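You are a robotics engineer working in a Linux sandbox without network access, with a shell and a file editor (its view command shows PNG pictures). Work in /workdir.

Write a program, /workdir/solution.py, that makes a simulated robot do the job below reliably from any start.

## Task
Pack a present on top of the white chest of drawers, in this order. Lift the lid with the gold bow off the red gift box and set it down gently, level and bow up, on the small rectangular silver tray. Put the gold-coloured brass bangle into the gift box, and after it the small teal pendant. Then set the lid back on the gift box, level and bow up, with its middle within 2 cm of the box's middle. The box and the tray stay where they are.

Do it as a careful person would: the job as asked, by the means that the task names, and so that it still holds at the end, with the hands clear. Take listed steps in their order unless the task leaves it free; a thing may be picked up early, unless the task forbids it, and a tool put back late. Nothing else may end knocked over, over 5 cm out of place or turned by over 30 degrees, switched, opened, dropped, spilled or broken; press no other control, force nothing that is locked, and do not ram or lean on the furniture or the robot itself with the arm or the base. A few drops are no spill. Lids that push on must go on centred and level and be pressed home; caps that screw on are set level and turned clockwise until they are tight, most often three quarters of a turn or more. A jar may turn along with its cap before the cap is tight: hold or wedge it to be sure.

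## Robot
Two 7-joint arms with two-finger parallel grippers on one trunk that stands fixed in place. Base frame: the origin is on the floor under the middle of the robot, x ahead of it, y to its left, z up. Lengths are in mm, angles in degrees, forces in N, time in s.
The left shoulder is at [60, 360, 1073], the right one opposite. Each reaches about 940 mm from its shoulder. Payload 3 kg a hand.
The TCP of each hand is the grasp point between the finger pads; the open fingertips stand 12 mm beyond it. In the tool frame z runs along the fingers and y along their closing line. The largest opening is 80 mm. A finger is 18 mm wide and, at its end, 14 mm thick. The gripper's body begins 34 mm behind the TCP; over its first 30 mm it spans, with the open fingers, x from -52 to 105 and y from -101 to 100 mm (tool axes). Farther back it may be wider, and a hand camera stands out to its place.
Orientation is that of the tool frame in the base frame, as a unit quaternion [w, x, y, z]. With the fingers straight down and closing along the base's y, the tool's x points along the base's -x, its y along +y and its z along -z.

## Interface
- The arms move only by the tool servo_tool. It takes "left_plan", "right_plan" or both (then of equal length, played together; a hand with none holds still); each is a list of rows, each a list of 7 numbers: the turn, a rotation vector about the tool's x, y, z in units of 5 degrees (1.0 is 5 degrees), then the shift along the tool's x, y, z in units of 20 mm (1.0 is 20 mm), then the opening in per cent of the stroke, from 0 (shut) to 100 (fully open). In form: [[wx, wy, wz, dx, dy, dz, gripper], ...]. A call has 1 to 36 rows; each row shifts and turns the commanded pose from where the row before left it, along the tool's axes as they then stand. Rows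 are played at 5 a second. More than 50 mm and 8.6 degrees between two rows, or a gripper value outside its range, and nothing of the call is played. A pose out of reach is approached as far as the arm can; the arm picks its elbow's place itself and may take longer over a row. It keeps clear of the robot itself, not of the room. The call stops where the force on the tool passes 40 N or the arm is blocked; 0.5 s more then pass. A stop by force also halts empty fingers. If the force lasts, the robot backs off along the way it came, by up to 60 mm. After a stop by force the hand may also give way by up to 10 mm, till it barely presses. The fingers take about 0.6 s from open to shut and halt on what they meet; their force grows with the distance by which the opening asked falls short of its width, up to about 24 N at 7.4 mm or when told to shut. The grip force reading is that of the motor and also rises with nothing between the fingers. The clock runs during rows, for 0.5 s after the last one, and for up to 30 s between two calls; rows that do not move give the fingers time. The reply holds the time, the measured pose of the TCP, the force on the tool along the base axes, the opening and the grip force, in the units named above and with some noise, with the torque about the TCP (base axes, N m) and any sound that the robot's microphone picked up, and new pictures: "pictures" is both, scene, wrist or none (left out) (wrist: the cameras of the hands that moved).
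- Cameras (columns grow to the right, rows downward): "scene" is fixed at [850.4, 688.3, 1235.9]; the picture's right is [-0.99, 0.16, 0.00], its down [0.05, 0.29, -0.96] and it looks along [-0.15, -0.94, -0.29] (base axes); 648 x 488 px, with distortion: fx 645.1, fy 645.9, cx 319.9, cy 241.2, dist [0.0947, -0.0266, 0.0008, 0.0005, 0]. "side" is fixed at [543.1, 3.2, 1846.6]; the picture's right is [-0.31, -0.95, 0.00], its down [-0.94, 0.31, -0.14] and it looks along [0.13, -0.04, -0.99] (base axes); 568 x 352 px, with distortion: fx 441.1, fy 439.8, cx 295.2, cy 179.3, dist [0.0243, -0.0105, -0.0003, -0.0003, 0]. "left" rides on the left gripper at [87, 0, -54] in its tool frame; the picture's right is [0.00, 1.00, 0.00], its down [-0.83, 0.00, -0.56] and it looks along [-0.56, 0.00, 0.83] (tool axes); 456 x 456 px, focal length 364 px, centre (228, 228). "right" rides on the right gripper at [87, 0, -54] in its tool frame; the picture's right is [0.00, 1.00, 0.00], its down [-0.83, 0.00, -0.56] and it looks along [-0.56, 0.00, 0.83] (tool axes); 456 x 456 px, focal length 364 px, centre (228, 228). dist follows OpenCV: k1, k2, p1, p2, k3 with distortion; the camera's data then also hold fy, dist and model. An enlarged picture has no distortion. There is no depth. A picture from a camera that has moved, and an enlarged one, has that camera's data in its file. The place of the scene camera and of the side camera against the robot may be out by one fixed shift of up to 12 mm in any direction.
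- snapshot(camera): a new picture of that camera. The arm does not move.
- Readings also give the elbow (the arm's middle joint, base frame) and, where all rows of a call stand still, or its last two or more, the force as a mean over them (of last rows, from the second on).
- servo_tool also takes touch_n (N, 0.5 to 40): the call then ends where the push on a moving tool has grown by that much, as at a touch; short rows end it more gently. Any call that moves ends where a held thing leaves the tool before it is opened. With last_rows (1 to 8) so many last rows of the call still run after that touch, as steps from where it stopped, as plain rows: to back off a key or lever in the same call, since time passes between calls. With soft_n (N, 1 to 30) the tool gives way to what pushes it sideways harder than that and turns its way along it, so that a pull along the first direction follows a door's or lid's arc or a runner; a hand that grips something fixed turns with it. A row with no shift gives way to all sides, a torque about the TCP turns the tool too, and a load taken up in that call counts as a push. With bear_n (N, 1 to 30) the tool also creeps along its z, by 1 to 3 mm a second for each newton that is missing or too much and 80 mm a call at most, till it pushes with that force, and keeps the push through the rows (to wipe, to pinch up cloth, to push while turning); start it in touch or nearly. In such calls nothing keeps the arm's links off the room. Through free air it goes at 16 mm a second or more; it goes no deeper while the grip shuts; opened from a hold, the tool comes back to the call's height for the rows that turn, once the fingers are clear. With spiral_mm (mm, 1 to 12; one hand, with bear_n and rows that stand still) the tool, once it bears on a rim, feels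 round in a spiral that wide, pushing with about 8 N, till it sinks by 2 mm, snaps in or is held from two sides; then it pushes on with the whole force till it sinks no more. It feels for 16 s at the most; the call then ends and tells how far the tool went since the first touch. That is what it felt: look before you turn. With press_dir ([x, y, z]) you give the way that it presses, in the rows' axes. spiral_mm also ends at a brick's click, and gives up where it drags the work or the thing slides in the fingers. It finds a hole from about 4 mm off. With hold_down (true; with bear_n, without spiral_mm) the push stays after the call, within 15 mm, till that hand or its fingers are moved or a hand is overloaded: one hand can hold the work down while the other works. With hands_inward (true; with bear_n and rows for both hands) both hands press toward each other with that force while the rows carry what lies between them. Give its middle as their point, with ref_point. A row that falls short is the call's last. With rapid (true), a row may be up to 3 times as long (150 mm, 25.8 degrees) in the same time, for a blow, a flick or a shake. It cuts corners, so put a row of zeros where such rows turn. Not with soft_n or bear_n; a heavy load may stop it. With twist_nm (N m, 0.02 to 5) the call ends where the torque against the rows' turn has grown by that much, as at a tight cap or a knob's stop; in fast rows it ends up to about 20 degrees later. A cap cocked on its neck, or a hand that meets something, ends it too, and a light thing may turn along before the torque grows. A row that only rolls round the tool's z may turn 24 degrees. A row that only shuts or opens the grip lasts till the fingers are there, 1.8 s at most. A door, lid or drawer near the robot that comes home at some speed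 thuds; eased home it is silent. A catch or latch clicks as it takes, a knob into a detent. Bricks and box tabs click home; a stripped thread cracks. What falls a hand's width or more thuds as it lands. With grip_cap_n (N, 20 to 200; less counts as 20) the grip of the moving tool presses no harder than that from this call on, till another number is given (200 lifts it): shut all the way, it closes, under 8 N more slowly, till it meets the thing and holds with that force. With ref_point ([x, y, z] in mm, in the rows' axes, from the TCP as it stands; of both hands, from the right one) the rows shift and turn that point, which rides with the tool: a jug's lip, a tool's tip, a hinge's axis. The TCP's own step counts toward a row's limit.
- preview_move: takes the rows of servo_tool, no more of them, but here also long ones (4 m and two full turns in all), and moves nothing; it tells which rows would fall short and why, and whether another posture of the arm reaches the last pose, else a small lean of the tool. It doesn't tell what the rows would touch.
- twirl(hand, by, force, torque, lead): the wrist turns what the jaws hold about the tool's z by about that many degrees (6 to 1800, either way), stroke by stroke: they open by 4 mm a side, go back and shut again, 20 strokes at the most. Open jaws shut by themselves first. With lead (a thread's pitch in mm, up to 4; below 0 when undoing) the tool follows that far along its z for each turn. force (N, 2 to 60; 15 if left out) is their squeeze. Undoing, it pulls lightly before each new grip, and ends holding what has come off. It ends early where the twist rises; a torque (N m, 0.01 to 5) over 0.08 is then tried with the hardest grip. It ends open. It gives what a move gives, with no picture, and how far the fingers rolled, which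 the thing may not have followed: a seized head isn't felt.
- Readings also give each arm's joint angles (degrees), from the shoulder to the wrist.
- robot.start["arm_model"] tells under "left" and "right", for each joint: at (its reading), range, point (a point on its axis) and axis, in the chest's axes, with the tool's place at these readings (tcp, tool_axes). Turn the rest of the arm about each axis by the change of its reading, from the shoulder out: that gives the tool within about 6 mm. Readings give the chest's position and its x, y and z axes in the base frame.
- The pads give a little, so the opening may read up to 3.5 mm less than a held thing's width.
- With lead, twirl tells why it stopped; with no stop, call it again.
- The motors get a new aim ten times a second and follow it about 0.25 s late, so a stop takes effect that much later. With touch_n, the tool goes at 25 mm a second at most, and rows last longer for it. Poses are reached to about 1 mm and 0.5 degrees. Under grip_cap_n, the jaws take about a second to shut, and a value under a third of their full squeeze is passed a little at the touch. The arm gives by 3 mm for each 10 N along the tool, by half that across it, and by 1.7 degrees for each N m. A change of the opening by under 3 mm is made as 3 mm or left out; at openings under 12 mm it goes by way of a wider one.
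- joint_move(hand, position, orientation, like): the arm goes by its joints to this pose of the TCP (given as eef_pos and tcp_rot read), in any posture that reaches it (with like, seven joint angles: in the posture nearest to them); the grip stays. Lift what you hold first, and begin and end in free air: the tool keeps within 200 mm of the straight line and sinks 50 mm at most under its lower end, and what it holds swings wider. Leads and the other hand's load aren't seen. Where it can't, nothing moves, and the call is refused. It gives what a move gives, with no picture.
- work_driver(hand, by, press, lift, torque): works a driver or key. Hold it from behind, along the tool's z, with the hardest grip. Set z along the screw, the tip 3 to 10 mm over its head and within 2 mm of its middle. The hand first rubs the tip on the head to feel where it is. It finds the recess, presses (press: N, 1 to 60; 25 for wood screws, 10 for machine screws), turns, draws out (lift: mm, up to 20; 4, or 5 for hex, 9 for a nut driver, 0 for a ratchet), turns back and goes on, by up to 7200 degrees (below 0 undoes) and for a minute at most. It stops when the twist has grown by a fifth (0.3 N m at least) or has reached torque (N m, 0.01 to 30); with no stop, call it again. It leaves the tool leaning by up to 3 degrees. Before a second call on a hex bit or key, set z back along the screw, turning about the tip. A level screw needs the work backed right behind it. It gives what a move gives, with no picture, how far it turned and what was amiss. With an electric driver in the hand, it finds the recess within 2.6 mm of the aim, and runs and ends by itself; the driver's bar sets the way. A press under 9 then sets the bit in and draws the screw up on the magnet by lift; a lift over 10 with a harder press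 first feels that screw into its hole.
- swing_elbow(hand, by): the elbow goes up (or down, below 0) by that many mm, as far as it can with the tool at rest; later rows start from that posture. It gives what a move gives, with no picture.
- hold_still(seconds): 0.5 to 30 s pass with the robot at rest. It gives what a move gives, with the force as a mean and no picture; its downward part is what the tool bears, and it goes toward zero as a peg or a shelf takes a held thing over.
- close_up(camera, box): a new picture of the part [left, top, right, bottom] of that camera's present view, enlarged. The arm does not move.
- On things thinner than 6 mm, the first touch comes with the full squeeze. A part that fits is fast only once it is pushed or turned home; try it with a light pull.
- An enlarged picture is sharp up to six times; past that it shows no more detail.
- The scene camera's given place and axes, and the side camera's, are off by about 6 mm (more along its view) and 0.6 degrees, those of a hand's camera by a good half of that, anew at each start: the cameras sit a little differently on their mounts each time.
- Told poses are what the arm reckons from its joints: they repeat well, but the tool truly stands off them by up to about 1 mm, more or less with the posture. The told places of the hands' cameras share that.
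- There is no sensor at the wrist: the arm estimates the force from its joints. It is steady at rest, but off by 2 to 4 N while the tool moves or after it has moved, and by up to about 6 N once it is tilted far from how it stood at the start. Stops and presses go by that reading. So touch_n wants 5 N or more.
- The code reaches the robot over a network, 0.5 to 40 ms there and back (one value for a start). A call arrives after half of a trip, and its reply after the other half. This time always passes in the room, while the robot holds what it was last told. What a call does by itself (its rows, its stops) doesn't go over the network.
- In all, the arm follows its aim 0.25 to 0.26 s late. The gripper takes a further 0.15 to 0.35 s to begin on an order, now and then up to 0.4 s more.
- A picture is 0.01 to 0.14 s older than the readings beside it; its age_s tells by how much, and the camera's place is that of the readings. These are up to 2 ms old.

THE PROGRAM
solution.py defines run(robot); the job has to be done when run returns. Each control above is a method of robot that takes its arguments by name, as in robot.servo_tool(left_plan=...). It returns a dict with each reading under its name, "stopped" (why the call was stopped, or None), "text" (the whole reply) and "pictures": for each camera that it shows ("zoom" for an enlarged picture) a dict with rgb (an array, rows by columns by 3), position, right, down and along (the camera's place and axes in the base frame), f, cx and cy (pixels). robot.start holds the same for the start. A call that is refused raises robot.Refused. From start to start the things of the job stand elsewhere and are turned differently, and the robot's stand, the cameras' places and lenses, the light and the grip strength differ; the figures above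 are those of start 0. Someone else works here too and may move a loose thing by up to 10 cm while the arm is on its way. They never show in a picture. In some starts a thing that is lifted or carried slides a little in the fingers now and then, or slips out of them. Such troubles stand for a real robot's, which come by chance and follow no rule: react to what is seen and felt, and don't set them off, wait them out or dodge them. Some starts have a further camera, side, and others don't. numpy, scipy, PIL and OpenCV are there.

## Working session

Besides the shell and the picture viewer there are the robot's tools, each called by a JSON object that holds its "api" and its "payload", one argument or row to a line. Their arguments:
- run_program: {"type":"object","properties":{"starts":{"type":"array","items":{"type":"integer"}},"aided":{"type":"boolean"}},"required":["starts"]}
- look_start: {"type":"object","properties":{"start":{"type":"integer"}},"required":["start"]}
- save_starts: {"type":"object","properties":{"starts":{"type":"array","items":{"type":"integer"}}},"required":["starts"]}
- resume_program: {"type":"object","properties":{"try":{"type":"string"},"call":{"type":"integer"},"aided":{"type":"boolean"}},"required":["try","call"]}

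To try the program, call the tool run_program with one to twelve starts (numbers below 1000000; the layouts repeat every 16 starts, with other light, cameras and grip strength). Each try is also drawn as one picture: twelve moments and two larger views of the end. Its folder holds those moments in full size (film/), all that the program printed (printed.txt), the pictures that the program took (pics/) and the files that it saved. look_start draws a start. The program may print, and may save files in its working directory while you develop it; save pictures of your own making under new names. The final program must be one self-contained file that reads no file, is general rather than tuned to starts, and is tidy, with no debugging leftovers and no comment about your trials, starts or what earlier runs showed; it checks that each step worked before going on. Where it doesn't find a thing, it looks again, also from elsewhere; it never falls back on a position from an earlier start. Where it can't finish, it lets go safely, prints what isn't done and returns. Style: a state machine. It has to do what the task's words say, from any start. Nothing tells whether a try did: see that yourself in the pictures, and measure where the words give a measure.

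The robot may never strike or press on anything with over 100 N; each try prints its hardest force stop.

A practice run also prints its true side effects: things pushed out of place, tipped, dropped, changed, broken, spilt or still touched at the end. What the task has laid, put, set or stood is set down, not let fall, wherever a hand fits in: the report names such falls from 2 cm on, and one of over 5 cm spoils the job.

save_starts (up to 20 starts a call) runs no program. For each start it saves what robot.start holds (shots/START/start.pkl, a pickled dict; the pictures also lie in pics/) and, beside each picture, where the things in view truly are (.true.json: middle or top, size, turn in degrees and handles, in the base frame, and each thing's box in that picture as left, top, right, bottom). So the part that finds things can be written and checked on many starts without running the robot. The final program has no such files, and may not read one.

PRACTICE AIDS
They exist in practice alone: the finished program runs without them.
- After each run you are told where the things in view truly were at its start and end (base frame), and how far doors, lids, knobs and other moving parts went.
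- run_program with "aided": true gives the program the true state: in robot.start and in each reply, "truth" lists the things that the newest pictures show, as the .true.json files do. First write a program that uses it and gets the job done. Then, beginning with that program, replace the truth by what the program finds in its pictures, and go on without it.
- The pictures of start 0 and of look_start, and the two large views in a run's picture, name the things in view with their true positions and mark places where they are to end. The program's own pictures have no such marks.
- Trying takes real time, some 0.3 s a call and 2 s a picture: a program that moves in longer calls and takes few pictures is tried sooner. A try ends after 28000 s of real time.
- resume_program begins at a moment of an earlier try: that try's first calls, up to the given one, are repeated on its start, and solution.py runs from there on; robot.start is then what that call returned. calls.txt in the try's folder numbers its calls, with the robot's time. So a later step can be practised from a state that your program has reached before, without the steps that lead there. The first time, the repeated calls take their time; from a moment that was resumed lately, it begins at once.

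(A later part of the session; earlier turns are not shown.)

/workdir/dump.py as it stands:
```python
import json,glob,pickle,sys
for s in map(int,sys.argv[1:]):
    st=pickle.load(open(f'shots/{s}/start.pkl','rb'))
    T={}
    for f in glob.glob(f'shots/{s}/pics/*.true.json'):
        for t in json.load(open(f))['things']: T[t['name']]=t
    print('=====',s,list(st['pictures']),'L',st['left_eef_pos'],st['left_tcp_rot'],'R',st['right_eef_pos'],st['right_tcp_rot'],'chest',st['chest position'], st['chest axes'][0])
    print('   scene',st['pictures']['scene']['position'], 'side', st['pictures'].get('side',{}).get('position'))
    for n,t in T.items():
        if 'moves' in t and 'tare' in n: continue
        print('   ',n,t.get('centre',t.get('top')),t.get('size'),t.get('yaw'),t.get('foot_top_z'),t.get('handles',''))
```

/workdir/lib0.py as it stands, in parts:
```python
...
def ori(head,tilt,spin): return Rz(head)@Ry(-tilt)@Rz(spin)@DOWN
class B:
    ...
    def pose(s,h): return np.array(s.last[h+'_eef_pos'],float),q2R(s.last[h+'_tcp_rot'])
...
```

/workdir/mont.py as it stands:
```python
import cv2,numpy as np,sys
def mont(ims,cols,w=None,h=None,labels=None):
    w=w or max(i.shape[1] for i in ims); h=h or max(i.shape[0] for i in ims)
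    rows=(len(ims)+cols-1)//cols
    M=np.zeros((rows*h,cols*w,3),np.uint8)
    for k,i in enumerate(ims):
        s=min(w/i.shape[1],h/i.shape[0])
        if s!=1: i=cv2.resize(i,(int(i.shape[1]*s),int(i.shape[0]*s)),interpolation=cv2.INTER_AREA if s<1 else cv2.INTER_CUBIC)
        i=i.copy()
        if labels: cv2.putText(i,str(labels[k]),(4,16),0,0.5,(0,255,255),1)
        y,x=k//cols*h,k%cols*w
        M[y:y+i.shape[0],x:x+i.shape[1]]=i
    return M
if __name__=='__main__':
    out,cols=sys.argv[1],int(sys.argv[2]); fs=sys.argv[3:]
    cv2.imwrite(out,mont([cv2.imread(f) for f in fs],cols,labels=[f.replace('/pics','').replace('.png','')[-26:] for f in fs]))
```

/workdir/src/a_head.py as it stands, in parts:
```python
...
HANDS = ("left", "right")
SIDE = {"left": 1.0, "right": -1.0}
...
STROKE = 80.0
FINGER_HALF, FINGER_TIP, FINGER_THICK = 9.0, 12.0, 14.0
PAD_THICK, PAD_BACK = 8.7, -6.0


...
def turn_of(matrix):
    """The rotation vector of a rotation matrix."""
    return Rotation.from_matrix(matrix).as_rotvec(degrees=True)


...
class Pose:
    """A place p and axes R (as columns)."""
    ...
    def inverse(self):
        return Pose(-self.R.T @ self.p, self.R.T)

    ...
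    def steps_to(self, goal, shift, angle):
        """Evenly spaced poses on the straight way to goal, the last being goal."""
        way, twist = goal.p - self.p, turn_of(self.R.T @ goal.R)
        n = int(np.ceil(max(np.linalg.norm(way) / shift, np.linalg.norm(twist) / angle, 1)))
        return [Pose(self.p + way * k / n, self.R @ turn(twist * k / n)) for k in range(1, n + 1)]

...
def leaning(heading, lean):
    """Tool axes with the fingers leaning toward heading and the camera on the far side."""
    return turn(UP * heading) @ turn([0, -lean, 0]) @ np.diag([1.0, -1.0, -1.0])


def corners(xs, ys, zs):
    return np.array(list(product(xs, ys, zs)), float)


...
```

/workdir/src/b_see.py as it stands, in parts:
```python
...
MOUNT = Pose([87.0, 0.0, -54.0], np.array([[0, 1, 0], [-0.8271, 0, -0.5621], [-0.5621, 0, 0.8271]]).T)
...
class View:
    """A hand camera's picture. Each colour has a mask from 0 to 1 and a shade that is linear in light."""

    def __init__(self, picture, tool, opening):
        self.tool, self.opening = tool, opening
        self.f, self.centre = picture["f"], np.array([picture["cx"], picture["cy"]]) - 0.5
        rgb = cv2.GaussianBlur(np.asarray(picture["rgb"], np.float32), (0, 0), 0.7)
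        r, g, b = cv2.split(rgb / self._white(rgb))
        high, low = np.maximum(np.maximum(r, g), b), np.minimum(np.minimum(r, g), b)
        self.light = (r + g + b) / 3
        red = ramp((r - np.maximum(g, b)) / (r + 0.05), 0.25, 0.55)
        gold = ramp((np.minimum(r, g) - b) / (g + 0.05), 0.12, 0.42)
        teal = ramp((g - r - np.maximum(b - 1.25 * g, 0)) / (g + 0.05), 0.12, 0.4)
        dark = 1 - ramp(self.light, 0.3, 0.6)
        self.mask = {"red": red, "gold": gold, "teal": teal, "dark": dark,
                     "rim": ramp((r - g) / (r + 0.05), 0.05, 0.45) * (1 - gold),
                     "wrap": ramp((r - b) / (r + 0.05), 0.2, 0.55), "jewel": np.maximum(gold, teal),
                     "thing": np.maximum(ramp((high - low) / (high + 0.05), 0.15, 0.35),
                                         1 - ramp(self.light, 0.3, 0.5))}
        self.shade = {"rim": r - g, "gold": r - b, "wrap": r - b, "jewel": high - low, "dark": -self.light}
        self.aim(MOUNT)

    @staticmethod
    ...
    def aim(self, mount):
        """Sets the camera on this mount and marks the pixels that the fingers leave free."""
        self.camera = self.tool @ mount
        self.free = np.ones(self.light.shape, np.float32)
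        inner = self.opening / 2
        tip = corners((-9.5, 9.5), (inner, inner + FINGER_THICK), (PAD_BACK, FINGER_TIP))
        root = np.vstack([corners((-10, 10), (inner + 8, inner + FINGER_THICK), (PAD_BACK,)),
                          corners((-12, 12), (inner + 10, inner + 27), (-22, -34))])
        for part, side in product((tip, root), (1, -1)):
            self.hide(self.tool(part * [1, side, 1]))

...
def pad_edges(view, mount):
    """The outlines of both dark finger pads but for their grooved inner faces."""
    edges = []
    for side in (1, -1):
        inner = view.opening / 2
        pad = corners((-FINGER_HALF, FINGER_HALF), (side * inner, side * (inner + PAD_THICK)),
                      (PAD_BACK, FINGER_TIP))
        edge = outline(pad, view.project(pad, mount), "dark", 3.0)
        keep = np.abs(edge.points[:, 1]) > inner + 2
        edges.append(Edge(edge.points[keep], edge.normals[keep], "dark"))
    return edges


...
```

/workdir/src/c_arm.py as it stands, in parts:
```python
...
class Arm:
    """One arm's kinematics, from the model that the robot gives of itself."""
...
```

```bash
cd /workdir && python3 dump.py 0 1 2 3 | cut -c1-200; python3 - <<'E'
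import json,glob,pickle
for s in range(16):
    T={}
    for f in glob.glob(f'shots/{s}/pics/*.true.json'):
        for t in json.load(open(f))['things']: T[t['name']]=t
    g=lambda n:([round(x) for x in T[n].get('centre',T[n].get('top'))[:2]]+[round(T[n].get('yaw',0))]) if n in T else None
    print(s,'lid',g('box lid'),'tray',g('silver tray'),'ban',g('brass bangle'),'pen',g('teal resin pendant'))
E
```

```text
===== 0 ['scene', 'right', 'left', 'side'] L [561.8, 121.4, 1103.5] [0.001, 0.0, 1.0, 0.0] R [424.7, -293.6, 1152.0] [0.0, 0.002, 1.0, -0.002] chest [0.1, 0.1, 1072.9] [1.0, -0.0004, 0.0]
   scene [ 850.4  688.3 1235.9] side [ 543.1    3.2 1846.6]
    box lid [832.0, -75.0, 892.0] [89.0, 89.0, 52.0] 180.0 [866.0, 918.0] 
    silver tray [903.0, 53.0, 864.0] [118.0, 78.0] -3.0 None 
    brass bangle [630.0, -103.0, 868.0] [68.0, 68.0, 16.0] 165.0 [860.0, 876.0] 
    gift box [832.0, -75.0, 876.0] [81.0, 81.0, 32.0] 180.0 [860.0, 892.0] 
    teal resin pendant [905.0, -280.0, 863.0] [26.0, 34.0, 6.0] 108.0 [860.0, 865.0] 
    kitchen scale [720.0, 280.0, 869.0] [170.0, 220.0, 18.0] -90.0 [860.0, 878.0] 
    rubber stamp [704.0, -300.0, 899.0] [62.0, 32.0, 78.0] -90.0 [860.0, 938.0] 
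    bottom left small parts cabinet drawer [965.0, 95.0, 1160.0] None None None [[882.0, 95.0, 1176.0]]
    silver display tray [903.0, 53.0, 864.0] [130.0, 90.0, 9.0] -3.0 [860.0, 869.0] 
    bottom second small parts cabinet drawer [965.0, -2.0, 1160.0] None None None [[882.0, -2.0, 1176.0]]
    middle left small parts cabinet drawer [965.0, 95.0, 1257.0] None None None [[882.0, 95.0, 1274.0]]
    ink pad [754.0, -420.0, 868.0] [110.0, 144.0, 16.0] -90.0 [860.0, 876.0] 
    top chest drawer [741.0, -50.0, 730.0] None None None [[558.0, 190.0, 751.0], [558.0, -290.0, 751.0]]
    middle second small parts cabinet drawer [965.0, -2.0, 1257.0] None None None [[882.0, -2.0, 1274.0]]
===== 1 ['scene', 'right', 'left', 'side'] L [549.1, 144.2, 1170.3] [0.0, 0.001, 1.0, 0.0] R [580.7, -360.0, 1198.5] [0.0, -0.001, 1.0, 0.0] chest [-0.1, 0.1, 1072.9] [1.0, 0.0, 0.0]
   scene [ 176.  -696.6 1242.3] side [ 262.9  -64.6 2122.3]
    box lid [907.0, -75.0, 892.0] [89.0, 89.0, 52.0] -180.0 [866.0, 918.0] 
    silver tray [644.0, 74.0, 864.0] [118.0, 78.0] -37.0 None 
    brass bangle [984.0, -263.0, 868.0] [68.0, 68.0, 16.0] 80.0 [860.0, 876.0] 
    gift box [907.0, -75.0, 876.0] [81.0, 81.0, 32.0] -180.0 [860.0, 892.0] 
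    teal resin pendant [620.0, -223.0, 863.0] [26.0, 34.0, 6.0] 163.0 [860.0, 865.0] 
    silver display tray [644.0, 74.0, 864.0] [130.0, 90.0, 9.0] -37.0 [860.0, 869.0] 
    kitchen scale [720.0, 280.0, 869.0] [170.0, 220.0, 18.0] -90.0 [860.0, 878.0] 
    rubber stamp [779.0, -300.0, 899.0] [62.0, 32.0, 78.0] -90.0 [860.0, 938.0] 
    ink pad [829.0, -420.0, 868.0] [110.0, 144.0, 16.0] -90.0 [860.0, 876.0] 
    bottom left small parts cabinet drawer [965.0, 96.0, 1160.0] None None None [[882.0, 96.0, 1176.0]]
    bottom right small parts cabinet drawer [965.0, -196.0, 1160.0] None None None [[882.0, -196.0, 1176.0]]
    middle right small parts cabinet drawer [965.0, -196.0, 1257.0] None None None [[882.0, -196.0, 1274.0]]
    middle left small parts cabinet drawer [965.0, 96.0, 1257.0] None None None [[882.0, 96.0, 1274.0]]
    pencil [933.0, -424.0, 949.0] [172.0, 8.0, 8.0] -29.0 [863.0, 1035.0] 
    bottom second small parts cabinet drawer [965.0, -1.0, 1160.0] None None None [[882.0, -1.0, 1176.0]]
===== 2 ['scene', 'right', 'left', 'side'] L [652.3, 186.6, 1179.8] [0.001, 0.0, 1.0, 0.0] R [466.9, -217.0, 1135.6] [0.0, 0.001, 1.0, 0.0] chest [-0.0, 0.1, 1073.1] [1.0, 0.0, 0.0]
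   scene [ 216.1 -641.5 1154.6] side [ 620.8 -430.6 2069.3]
    box lid [836.0, -25.0, 892.0] [89.0, 89.0, 52.0] -180.0 [866.0, 918.0] 
    silver tray [683.0, 119.0, 864.0] [118.0, 78.0] -23.0 None 
    brass bangle [811.0, -250.0, 868.0] [68.0, 68.0, 16.0] 14.0 [860.0, 876.0] 
    gift box [836.0, -25.0, 876.0] [81.0, 81.0, 32.0] -180.0 [860.0, 892.0] 
    teal resin pendant [653.0, -174.0, 863.0] [26.0, 34.0, 6.0] -12.0 [860.0, 865.0] 
    bottom left small parts cabinet drawer [915.0, 146.0, 1160.0] None None None [[832.0, 146.0, 1176.0]]
    middle left small parts cabinet drawer [915.0, 146.0, 1257.0] None None None [[832.0, 146.0, 1274.0]]
    bottom second small parts cabinet drawer [915.0, 49.0, 1160.0] None None None [[832.0, 49.0, 1176.0]]
    middle second small parts cabinet drawer [915.0, 49.0, 1257.0] None None None [[832.0, 49.0, 1274.0]]
    top left small parts cabinet drawer [915.0, 146.0, 1354.0] None None None [[832.0, 146.0, 1371.0]]
    silver display tray [683.0, 119.0, 864.0] [130.0, 90.0, 9.0] -23.0 [860.0, 869.0] 
    kitchen scale [670.0, 330.0, 869.0] [170.0, 220.0, 18.0] -90.0 [860.0, 878.0] 
    top second small parts cabinet drawer [915.0, 49.0, 1354.0] None None None [[832.0, 49.0, 1371.0]]
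    rubber stamp [707.0, -250.0, 899.0] [62.0, 32.0, 78.0] -90.0 [860.0, 938.0] 
    bottom third small parts cabinet drawer [915.0, -48.0, 1160.0] None None None [[832.0, -48.0, 1176.0]]
===== 3 ['scene', 'right', 'left', 'side'] L [638.0, 154.3, 1205.8] [0.0, 0.0, 1.0, 0.0] R [540.4, -359.4, 1113.6] [0.001, 0.0, 1.0, 0.0] chest [-0.0, 0.0, 1073.1] [1.0, 0.0, 0.0]
   scene [ 686.  -819.4 1228.2] side [ 614.3  -30.9 1776.6]
    box lid [799.0, -73.0, 892.0] [89.0, 89.0, 52.0] -180.0 [866.0, 918.0] 
    silver tray [749.0, 65.0, 864.0] [118.0, 78.0] -170.0 None 
    brass bangle [834.0, -181.0, 868.0] [68.0, 68.0, 16.0] -166.0 [860.0, 876.0] 
    gift box [799.0, -73.0, 876.0] [81.0, 81.0, 32.0] -180.0 [860.0, 892.0] 
    teal resin pendant [668.0, -106.0, 863.0] [26.0, 34.0, 6.0] -39.0 [860.0, 865.0] 
    rubber stamp [670.0, -298.0, 899.0] [62.0, 32.0, 78.0] -90.0 [860.0, 938.0] 
    ink pad [720.0, -418.0, 868.0] [110.0, 144.0, 16.0] -90.0 [860.0, 876.0] 
    bottom left small parts cabinet drawer [965.0, 45.0, 1160.0] None None None [[882.0, 45.0, 1176.0]]
    middle left small parts cabinet drawer [965.0, 45.0, 1257.0] None None None [[882.0, 45.0, 1274.0]]
    kitchen scale [720.0, 230.0, 869.0] [170.0, 220.0, 18.0] -90.0 [860.0, 878.0] 
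    silver display tray [749.0, 65.0, 864.0] [130.0, 90.0, 9.0] -170.0 [860.0, 869.0] 
    bottom second small parts cabinet drawer [965.0, -51.0, 1160.0] None None None [[882.0, -51.0, 1176.0]]
    middle second small parts cabinet drawer [965.0, -51.0, 1257.0] None None None [[882.0, -51.0, 1274.0]]
    pencil [933.0, -474.0, 949.0] [172.0, 8.0, 8.0] -29.0 [863.0, 1035.0] 
    bottom right small parts cabinet drawer [965.0, -246.0, 1160.0] None None None [[882.0, -246.0, 1176.0]]
0 lid [832, -75, 180] tray [903, 53, -3] ban [630, -103, 165] pen [905, -280, 108]
1 lid [907, -75, -180] tray [644, 74, -37] ban [984, -263, 80] pen [620, -223, 163]
2 lid [836, -25, -180] tray [683, 119, -23] ban [811, -250, 14] pen [653, -174, -12]
3 lid [799, -73, -180] tray [749, 65, -170] ban [834, -181, -166] pen [668, -106, -39]
4 lid [799, 13, 180] tray [669, 15, 172] ban [770, -165, 148] pen [687, 123, 5]
5 lid [849, 10, 180] tray [704, 122, 171] ban [653, -27, -62] pen [733, -119, -165]
6 lid [807, -25, 180] tray [889, 117, 100] ban [937, -270, -102] pen [630, 21, 42]
7 lid [853, -125, -180] tray [675, -78, -5] ban [856, -277, 55] pen [633, -179, -166]
8 lid [906, -75, 180] tray [773, 36, 113] ban [699, -156, -147] pen [595, -45, 125]
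9 lid [749, 31, 180] tray [664, 163, 8] ban [931, -103, -39] pen [616, 40, 103]
10 lid [868, -75, 180] tray [798, 132, 179] ban [634, -285, 151] pen [694, 39, 146]
11 lid [799, -23, 180] tray [873, 98, -171] ban [890, -223, 72] pen [662, 37, 101]
12 lid [820, -25, 180] tray [730, 165, 177] ban [588, -105, -130] pen [940, -170, 34]
13 lid [792, -25, 180] tray [674, 54, 82] ban [752, -139, 161] pen [615, -93, 138]
14 lid [849, 13, 180] tray [756, 163, 90] ban [872, 118, 1] pen [701, -43, 17]
15 lid [848, -75, 180] tray [644, 58, 56] ban [954, -328, 112] pen [631, -100, 10]
```

View /workdir/start0/pics/000_scene.png

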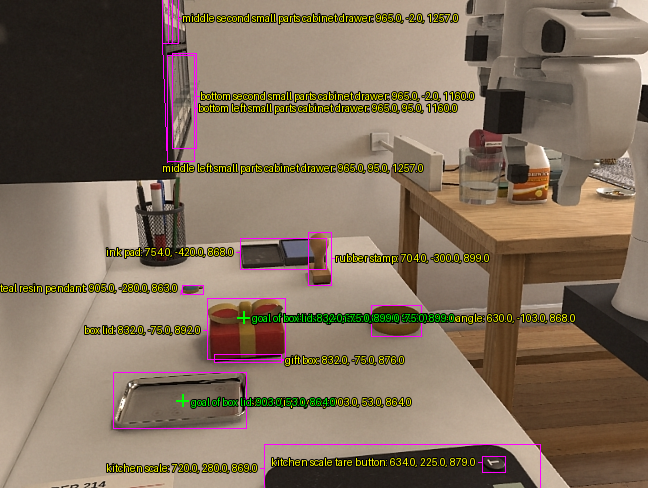

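View /workdir/runs/004_start3/film.png

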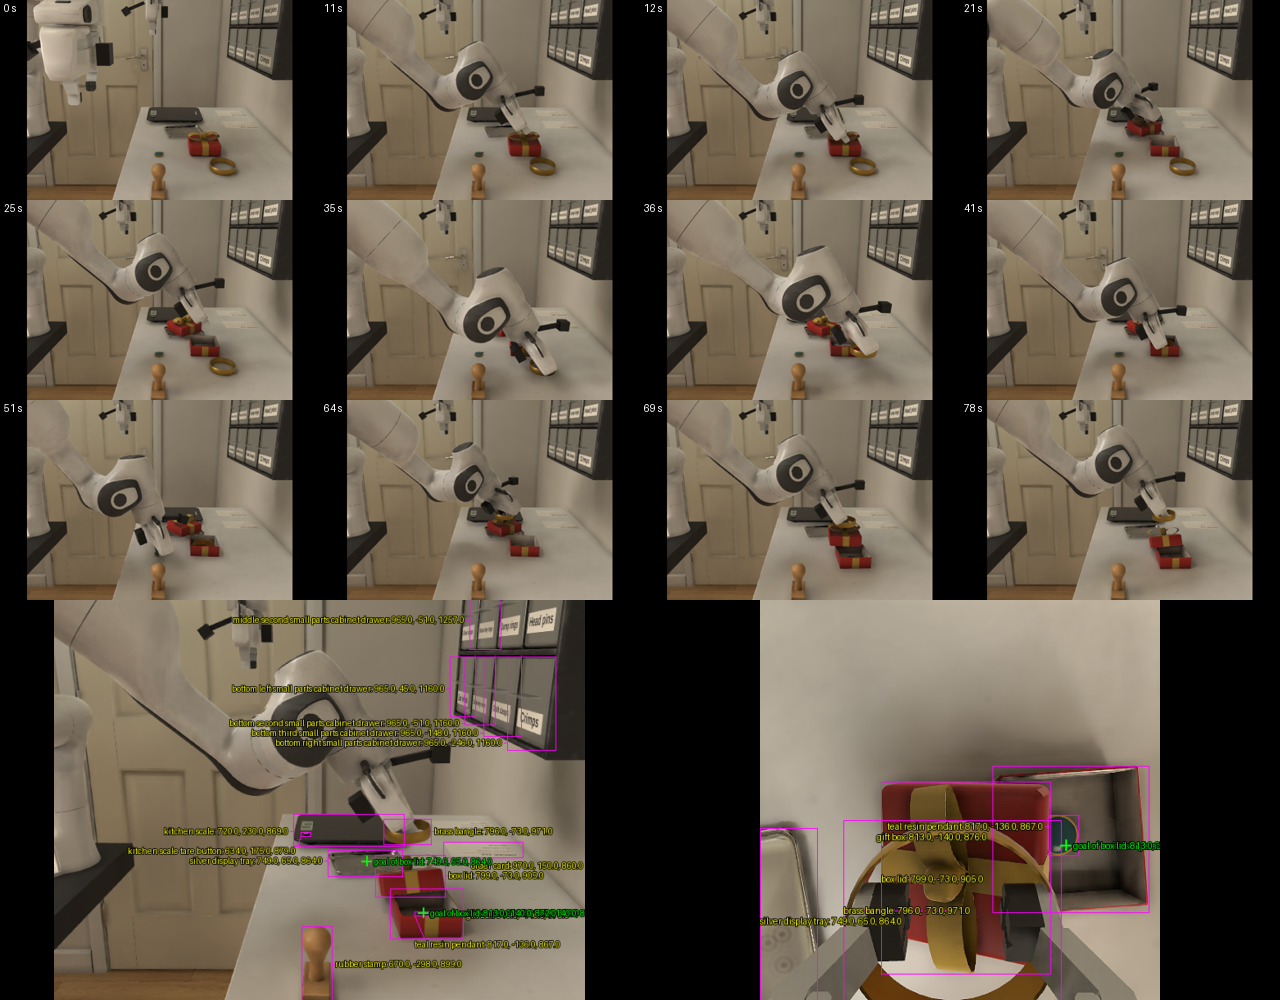

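```bash
cd /workdir && python3 - <<'E'
import pickle
for s in range(16):
    st=pickle.load(open(f'shots/{s}/start.pkl','rb'))
    print(s,st['left_eef_pos'],st['right_eef_pos'],st['left_joint angles'][6],st['right_joint angles'][6])
p=st['pictures']['left']; print({k:v for k,v in p.items() if k!='rgb'})
E
cat > src/d_hand.py <<'E'


# ---------------------------------------------------------------- moving a hand

FAST, CAREFUL, SLOW = (40.0, 8.0), (20.0, 5.0), (7.0, 2.0)


class Stopped(Exception):
    """A move ended before its goal."""


class Hand:
    """One arm with its gripper and its camera."""

    def __init__(self, robot, name):
        self.robot, self.name = robot, name
        self.arm = Arm(name, robot.start)
        self.mount = MOUNT
        self.asked = STROKE
        self.read(robot.start)

    def read(self, reply):
        w, x, y, z = reply[self.name + "_tcp_rot"]
        self.pose = Pose(reply[self.name + "_eef_pos"], Rotation.from_quat([x, y, z, w]).as_matrix())
        self.joints = np.array(reply[self.name + "_joint angles"], float)
        self.opening = float(reply[self.name + "_opening"])

    def play(self, poses, **options):
        """Goes through the poses, one row each, and gives the last reply."""
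        rows = []
        for a, b in zip([self.pose] + poses, poses):
            step = a.inverse() @ b
            rows.append([float(v) for v in (*turn_of(step.R) / 5, *step.p / 20, 100 * self.asked / STROKE)])
        for first in range(0, len(rows), 36):
            reply = self.robot.servo_tool(**{self.name + "_plan": rows[first:first + 36]}, **options)
            self.read(reply)
            if reply["stopped"]:
                break
        return reply

    def move(self, goal, pace=FAST):
        reply = self.play(self.pose.steps_to(goal, *pace))
        if reply["stopped"]:
            raise Stopped(reply["stopped"])

    def set_fingers(self, opening):
        self.asked = float(np.clip(opening, 0, STROKE))
        self.play([self.pose] * 2)

    def look(self):
        picture = self.play([self.pose], pictures="wrist")["pictures"][self.name]
        return View(picture, self.pose, self.opening, self.mount)
E
python3 - <<'E'
s=open('/workdir/src/b_see.py').read()
s=s.replace("def __init__(self, picture, tool, opening):","def __init__(self, picture, tool, opening, mount=MOUNT):").replace("        self.aim(MOUNT)\n","        self.aim(mount)\n")
s=s.replace("""        pad = corners((-FINGER_HALF, FINGER_HALF), (side * inner, side * (inner + PAD_THICK)),
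                      (PAD_BACK, FINGER_TIP))
""","""        pad = np.array([(x, side * y, z) for x, z in PAD_PROFILE for y in (inner, inner + PAD_THICK)])
""")
s=s.replace("tip = corners((-9.5, 9.5), (inner, inner + FINGER_THICK), (PAD_BACK, FINGER_TIP))","tip = corners((-FINGER_HALF, FINGER_HALF), (inner, inner + FINGER_THICK), (PAD_BACK, FINGER_TIP))")
open('/workdir/src/b_see.py','w').write(s)
s=open('/workdir/src/a_head.py').read()
s=s.replace("FINGER_HALF, FINGER_TIP, FINGER_THICK = 9.0, 12.0, 14.0\nPAD_THICK, PAD_BACK = 8.7, -6.0\n","FINGER_HALF, FINGER_TIP, FINGER_THICK = 10.1, 12.0, 14.0\nPAD_THICK, PAD_BACK = 9.0, -3.1\nPAD_PROFILE = ((10.1, PAD_BACK), (-10.1, PAD_BACK), (10.1, 9.8), (7.9, FINGER_TIP))\n")
open('/workdir/src/a_head.py','w').write(s)
E
cat > rec.py <<'E'


class _Recorder:
    def __init__(self, robot):
        self._r, self.start, self.Refused = robot, robot.start, robot.Refused
        self.log = [("start", {}, robot.start)]

    def __getattr__(self, name):
        def call(**kw):
            reply = getattr(self._r, name)(**kw)
            self.log.append((name, kw, reply))
            return reply
        return call


_run = run


def run(robot):
    import pickle
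    r = _Recorder(robot)
    try:
        _run(r)
    finally:
        pickle.dump(r.log, open("log.pkl", "wb"))
E
cat > probe5.py <<'E'


def run(robot):
    hands={n:Hand(robot,n) for n in HANDS}
    for n,h in hands.items():
        s=SIDE[n]
        h.move(Pose([580,s*300,1180],leaning(-90*s,0)))
        h.move(Pose([600,s*380,1200],leaning(0,15)))
        h.move(Pose([650,s*480,1245],leaning(0,42)))
    for n,h in hands.items():
        s=SIDE[n]
        for y in (480,280,70):
            h.move(Pose([650,s*y,1245],leaning(0,42)))
            h.look()
        h.move(Pose([560,s*480,1150],leaning(0,35)))
    print([h.joints.tolist() for h in hands.values()])
E
cat src/a_head.py src/b_see.py src/c_arm.py src/d_hand.py probe5.py rec.py > solution.py
python3 - <<'E'
exec(open('/workdir/solution.py').read())
import sys; sys.path.insert(0,'/workdir')
from lib0 import ori
for s,sp in ((1,-90),(-1,90)):
    print(np.round(leaning(-90*s,0)-ori(0,0,sp),2).ravel(), np.round(leaning(90*s,0)-ori(0,0,sp),2).ravel())
E
```

```text
0 [561.8, 121.4, 1103.5] [424.7, -293.6, 1152.0] 25.4 8.0
1 [549.1, 144.2, 1170.3] [580.7, -360.0, 1198.5] 23.4 0.0
2 [652.3, 186.6, 1179.8] [466.9, -217.0, 1135.6] 16.9 17.0
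3 [638.0, 154.3, 1205.8] [540.4, -359.4, 1113.6] 20.3 0.2
4 [607.0, 263.3, 1182.2] [598.7, -241.4, 1169.3] 9.9 12.3
5 [630.7, 288.6, 1159.5] [602.9, -212.3, 1207.1] 7.1 15.3
6 [618.3, 191.9, 1152.2] [627.3, -260.4, 1195.3] 17.0 10.1
7 [503.9, 153.6, 1162.6] [547.6, -366.3, 1205.3] 23.7 -0.6
8 [566.6, 169.8, 1153.6] [596.0, -359.2, 1104.4] 20.2 0.1
9 [530.1, 224.9, 1209.7] [609.0, -192.9, 1160.9] 14.4 17.1
10 [519.1, 231.6, 1135.8] [586.8, -260.8, 1182.4] 13.8 10.4
11 [608.8, 177.0, 1185.2] [647.5, -236.1, 1188.8] 18.5 12.4
12 [517.2, 149.0, 1117.2] [588.1, -235.1, 1162.8] 24.0 13.1
13 [630.6, 286.3, 1204.2] [483.8, -205.3, 1189.8] 7.4 17.2
14 [622.1, 318.9, 1179.3] [614.1, -169.7, 1202.0] 4.1 19.2
15 [522.6, 128.9, 1162.1] [513.5, -253.8, 1133.1] 25.9 11.6
{'position': array([ 435.8,  129. , 1215. ]), 'right': array([ 9.0e-04,  1.0e+00, -1.1e-03]), 'down': array([ 0.8267, -0.    ,  0.5627]), 'along': array([ 0.5627, -0.0014, -0.8267]), 'f': 364.4, 'cx': 228.0, 'cy': 228.0, 'age_s': 0.039}
[ 0. -2.  0. -2. -0.  0.  0.  0.  0.] [ 0.  0.  0.  0. -0.  0.  0.  0.  0.]
[ 0.  2.  0.  2. -0.  0.  0.  0.  0.] [ 0.  0.  0.  0. -0.  0.  0.  0.  0.]
```

```bash
cd /workdir && sed -i 's/leaning(-90\*s,0)/leaning(90*s,0)/' probe5.py && cat src/a_head.py src/b_see.py src/c_arm.py src/d_hand.py probe5.py rec.py > solution.py
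```

```text
(no output)
```

{"api": "run_program", "payload": {
  "starts": [16],
  "aided": true
}}

```text
start 16: the program ran to its end; ended at 34 s after 20 calls; force stops 0; side effects: none; picture: runs/006_start16/film.png
truly, at the start (base frame, mm): box lid middle [832.0, -75.0, 892.0], turned -180.0 degrees; silver tray top [903.0, 53.0, 864.0], turned -2.0 degrees; brass bangle middle [630.0, -103.0, 868.0], turned 165.0 degrees; gift box middle [832.0, -75.0, 876.0], turned -180.0 degrees; teal resin pendant middle [905.0, -279.0, 863.0], turned 108.0 degrees; kitchen scale tare button middle [634.0, 225.0, 879.0], slid to -0.0 (shut 0.0, open 2.0); rubber stamp middle [704.0, -300.0, 899.0], turned -90.0 degrees; kitchen scale middle [720.0, 280.0, 869.0], turned -90.0 degrees; ink pad middle [754.0, -420.0, 868.0], turned -90.0 degrees; bottom right small parts cabinet drawer middle [965.0, -196.0, 1160.0], slid to 0.0 (shut 0.0, open 125.0); middle right small parts cabinet drawer middle [965.0, -196.0, 1257.0], slid to 0.0 (shut 0.0, open 125.0)
truly, at the end (base frame, mm): box lid middle [832.0, -75.0, 892.0], turned -180.0 degrees; silver tray top [903.0, 53.0, 864.0], turned -2.0 degrees; brass bangle middle [630.0, -103.0, 868.0], turned 165.0 degrees; gift box middle [832.0, -75.0, 876.0], turned -180.0 degrees; teal resin pendant middle [905.0, -279.0, 863.0], turned 108.0 degrees; ink pad middle [754.0, -420.0, 868.0], turned -90.0 degrees; rubber stamp middle [704.0, -300.0, 899.0], turned -90.0 degrees; kitchen scale middle [720.0, 280.0, 869.0], turned -90.0 degrees; kitchen scale tare button middle [634.0, 225.0, 879.0], slid to -0.0 (shut 0.0, open 2.0); pencil middle [933.0, -424.0, 949.0], turned -29.0 degrees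; pen middle [936.0, -455.0, 935.0], turned 29.0 degrees
truly, parts that move: kitchen scale tare button slides from 0 (shut) to 2 (open) mm: -0 at the start, -0 to -0 on the way, -0 at the end; bottom right small parts cabinet drawer slides from 0 (shut) to 125 (open) mm: 0 at the start, 0 to 0 on the way, 0 at the end; middle right small parts cabinet drawer slides from 0 (shut) to 125 (open) mm: 0 at the start, 0 to 0 on the way, 0 at the end; bottom left small parts cabinet drawer slides from 0 (shut) to 125 (open) mm: 0 at the start, 0 to 0 on the way, 0 at the end; middle left small parts cabinet drawer slides from 0 (shut) to 125 (open) mm: 0 at the start, 0 to 0 on the way, 0 at the end; bottom third small parts cabinet drawer slides from 0 (shut) to 125 (open) mm: 0 at the start, 0 to 0 on the way, 0 at the end; top right small parts cabinet drawer slides from 0 (shut) to 125 (open) mm: 0 at the start, 0 to 0 on the way, 0 at the end; middle third small parts cabinet drawer slides from 0 (shut) to 125 (open) mm: 0 at the start, 0 to 0 on the way, 0 at the end
[[20.5, -27.4, -34.4, 143.0, -14.4, 26.4, -184.7], [10.9, -25.3, -24.7, 143.1, -4.7, 26.1, -191.1]]
```

```bash
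cd /workdir && ls runs/006_start16 runs/006_start16/pics && python3 mont.py v/a.png 3 $(ls runs/006_start16/pics/*.png | grep -v '/000_') && python3 - <<'E'
import pickle,numpy as np
L=pickle.load(open('/workdir/runs/006_start16/log.pkl','rb'))
for n,kw,r in L[1:]:
    h='left' if 'left_plan' in kw else 'right'
    print(h,len(kw[h+'_plan']),r['time_s'],r[h+'_eef_pos'],r[h+'_joint angles'],r[h+'_ft_force'],list(r.get('pictures',{})))
E
```

```text
runs/006_start16:
calls.txt
film
film.png
log.pkl
pics
printed.txt
solution.py

runs/006_start16/pics:
000_left.json
000_left.png
000_right.json
000_right.png
000_scene.json
000_scene.png
000_side.json
000_side.png
010_left.json
010_left.png
012_left.json
012_left.png
015_left.json
015_left.png
019_right.json
019_right.png
021_right.json
021_right.png
024_right.json
024_right.png
left 12 3.0 [579.7, 300.3, 1179.2] [18.1, -7.4, -10.8, 111.0, -1.6, 76.0, -82.6] [-1.3, 0.9, 0.6] []
left 12 5.9 [599.7, 379.5, 1199.7] [21.3, -13.8, -21.4, 118.1, -5.5, 60.2, -177.7] [1.1, -0.9, 0.6] []
left 4 7.3 [649.7, 480.6, 1246.1] [21.4, -15.1, -31.7, 123.1, 1.4, 28.4, -193.6] [0.2, -2.1, 1.8] []
right 12 10.2 [580.3, -300.0, 1180.3] [7.0, -7.1, -0.4, 110.6, -0.2, 76.4, -83.3] [-0.4, -1.5, -0.8] []
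right 12 13.2 [599.5, -380.7, 1198.6] [10.7, -13.2, -11.9, 118.3, -2.6, 59.9, -180.3] [-1.4, 2.1, -0.9] []
right 4 14.5 [649.9, -480.4, 1245.9] [10.9, -13.7, -21.8, 123.0, 6.8, 28.7, -196.7] [0.1, -0.7, 0.8] []
left 1 15.3 [650.0, 479.5, 1244.7] [21.0, -15.0, -31.1, 123.4, 0.6, 28.0, -192.2] [0.0, -0.5, 2.1] []
left 1 16.0 [650.0, 479.6, 1244.8] [21.0, -15.0, -31.1, 123.3, 0.6, 28.0, -192.3] [0.0, -0.6, 2.1] ['left']
left 5 17.6 [650.1, 281.1, 1243.6] [18.9, -14.0, -10.2, 124.2, -17.2, 29.1, -159.7] [-0.4, 0.8, 1.2] []
left 1 18.3 [649.9, 280.4, 1243.6] [19.1, -14.1, -10.3, 124.3, -16.9, 29.0, -160.1] [-0.1, -0.2, 0.6] ['left']
left 6 20.1 [648.7, 69.3, 1246.0] [23.8, -1.6, 5.2, 108.3, -30.3, 39.3, -133.2] [0.1, -1.6, 2.0] []
left 1 20.9 [648.9, 69.8, 1245.8] [23.8, -1.7, 5.1, 108.5, -30.1, 39.1, -133.4] [0.1, -1.8, 1.7] ['left']
left 11 23.6 [560.9, 480.1, 1150.2] [20.5, -27.4, -34.4, 143.0, -14.4, 26.4, -184.7] [0.6, 0.2, 0.9] []
right 1 24.4 [649.8, -480.4, 1244.4] [10.6, -13.7, -21.5, 123.3, 5.9, 28.2, -196.1] [0.8, -1.5, 0.5] []
right 1 25.1 [650.0, -480.4, 1244.5] [10.7, -13.7, -21.5, 123.3, 5.9, 28.2, -196.1] [0.9, -1.7, 0.3] ['right']
right 6 26.9 [649.2, -279.7, 1244.6] [9.8, -14.0, -1.5, 124.5, -12.7, 28.3, -162.9] [-2.0, -2.5, -0.1] []
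right 1 27.6 [649.1, -279.4, 1244.7] [9.9, -14.1, -1.6, 124.6, -12.4, 28.2, -163.3] [-1.9, -1.5, -0.1] ['right']
right 6 29.4 [650.5, -69.9, 1245.7] [14.2, -1.5, 14.6, 108.2, -30.0, 39.1, -133.1] [0.5, -2.5, 0.0] []
right 1 30.1 [650.5, -69.8, 1245.5] [14.2, -1.5, 14.5, 108.3, -29.9, 38.9, -133.2] [0.8, -2.3, -0.3] ['right']
right 11 33.7 [560.1, -478.9, 1152.1] [10.9, -25.3, -24.7, 143.1, -4.7, 26.1, -191.1] [1.2, -2.9, -0.3] []
```

View /workdir/v/a.png

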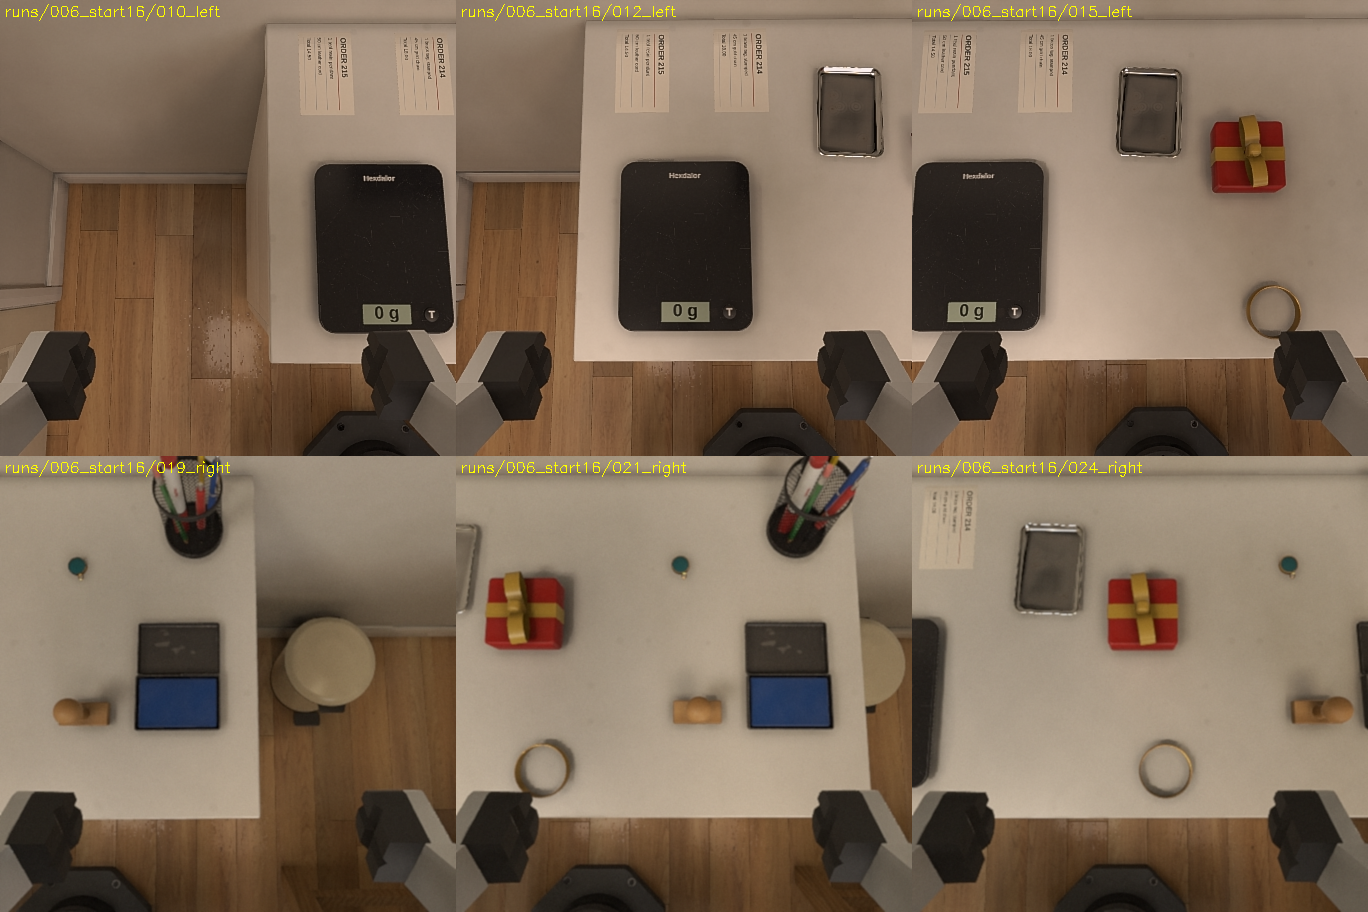

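```bash
cd /workdir && sed -i 's/leaning(0,42)/leaning(0,45)/g; s/s\*480/s*450/g; s/(480,280,70)/(450,260,70)/; /print(/d' probe5.py && cat src/a_head.py src/b_see.py src/c_arm.py src/d_hand.py probe5.py rec.py > solution.py
```

```text
(no output)
```

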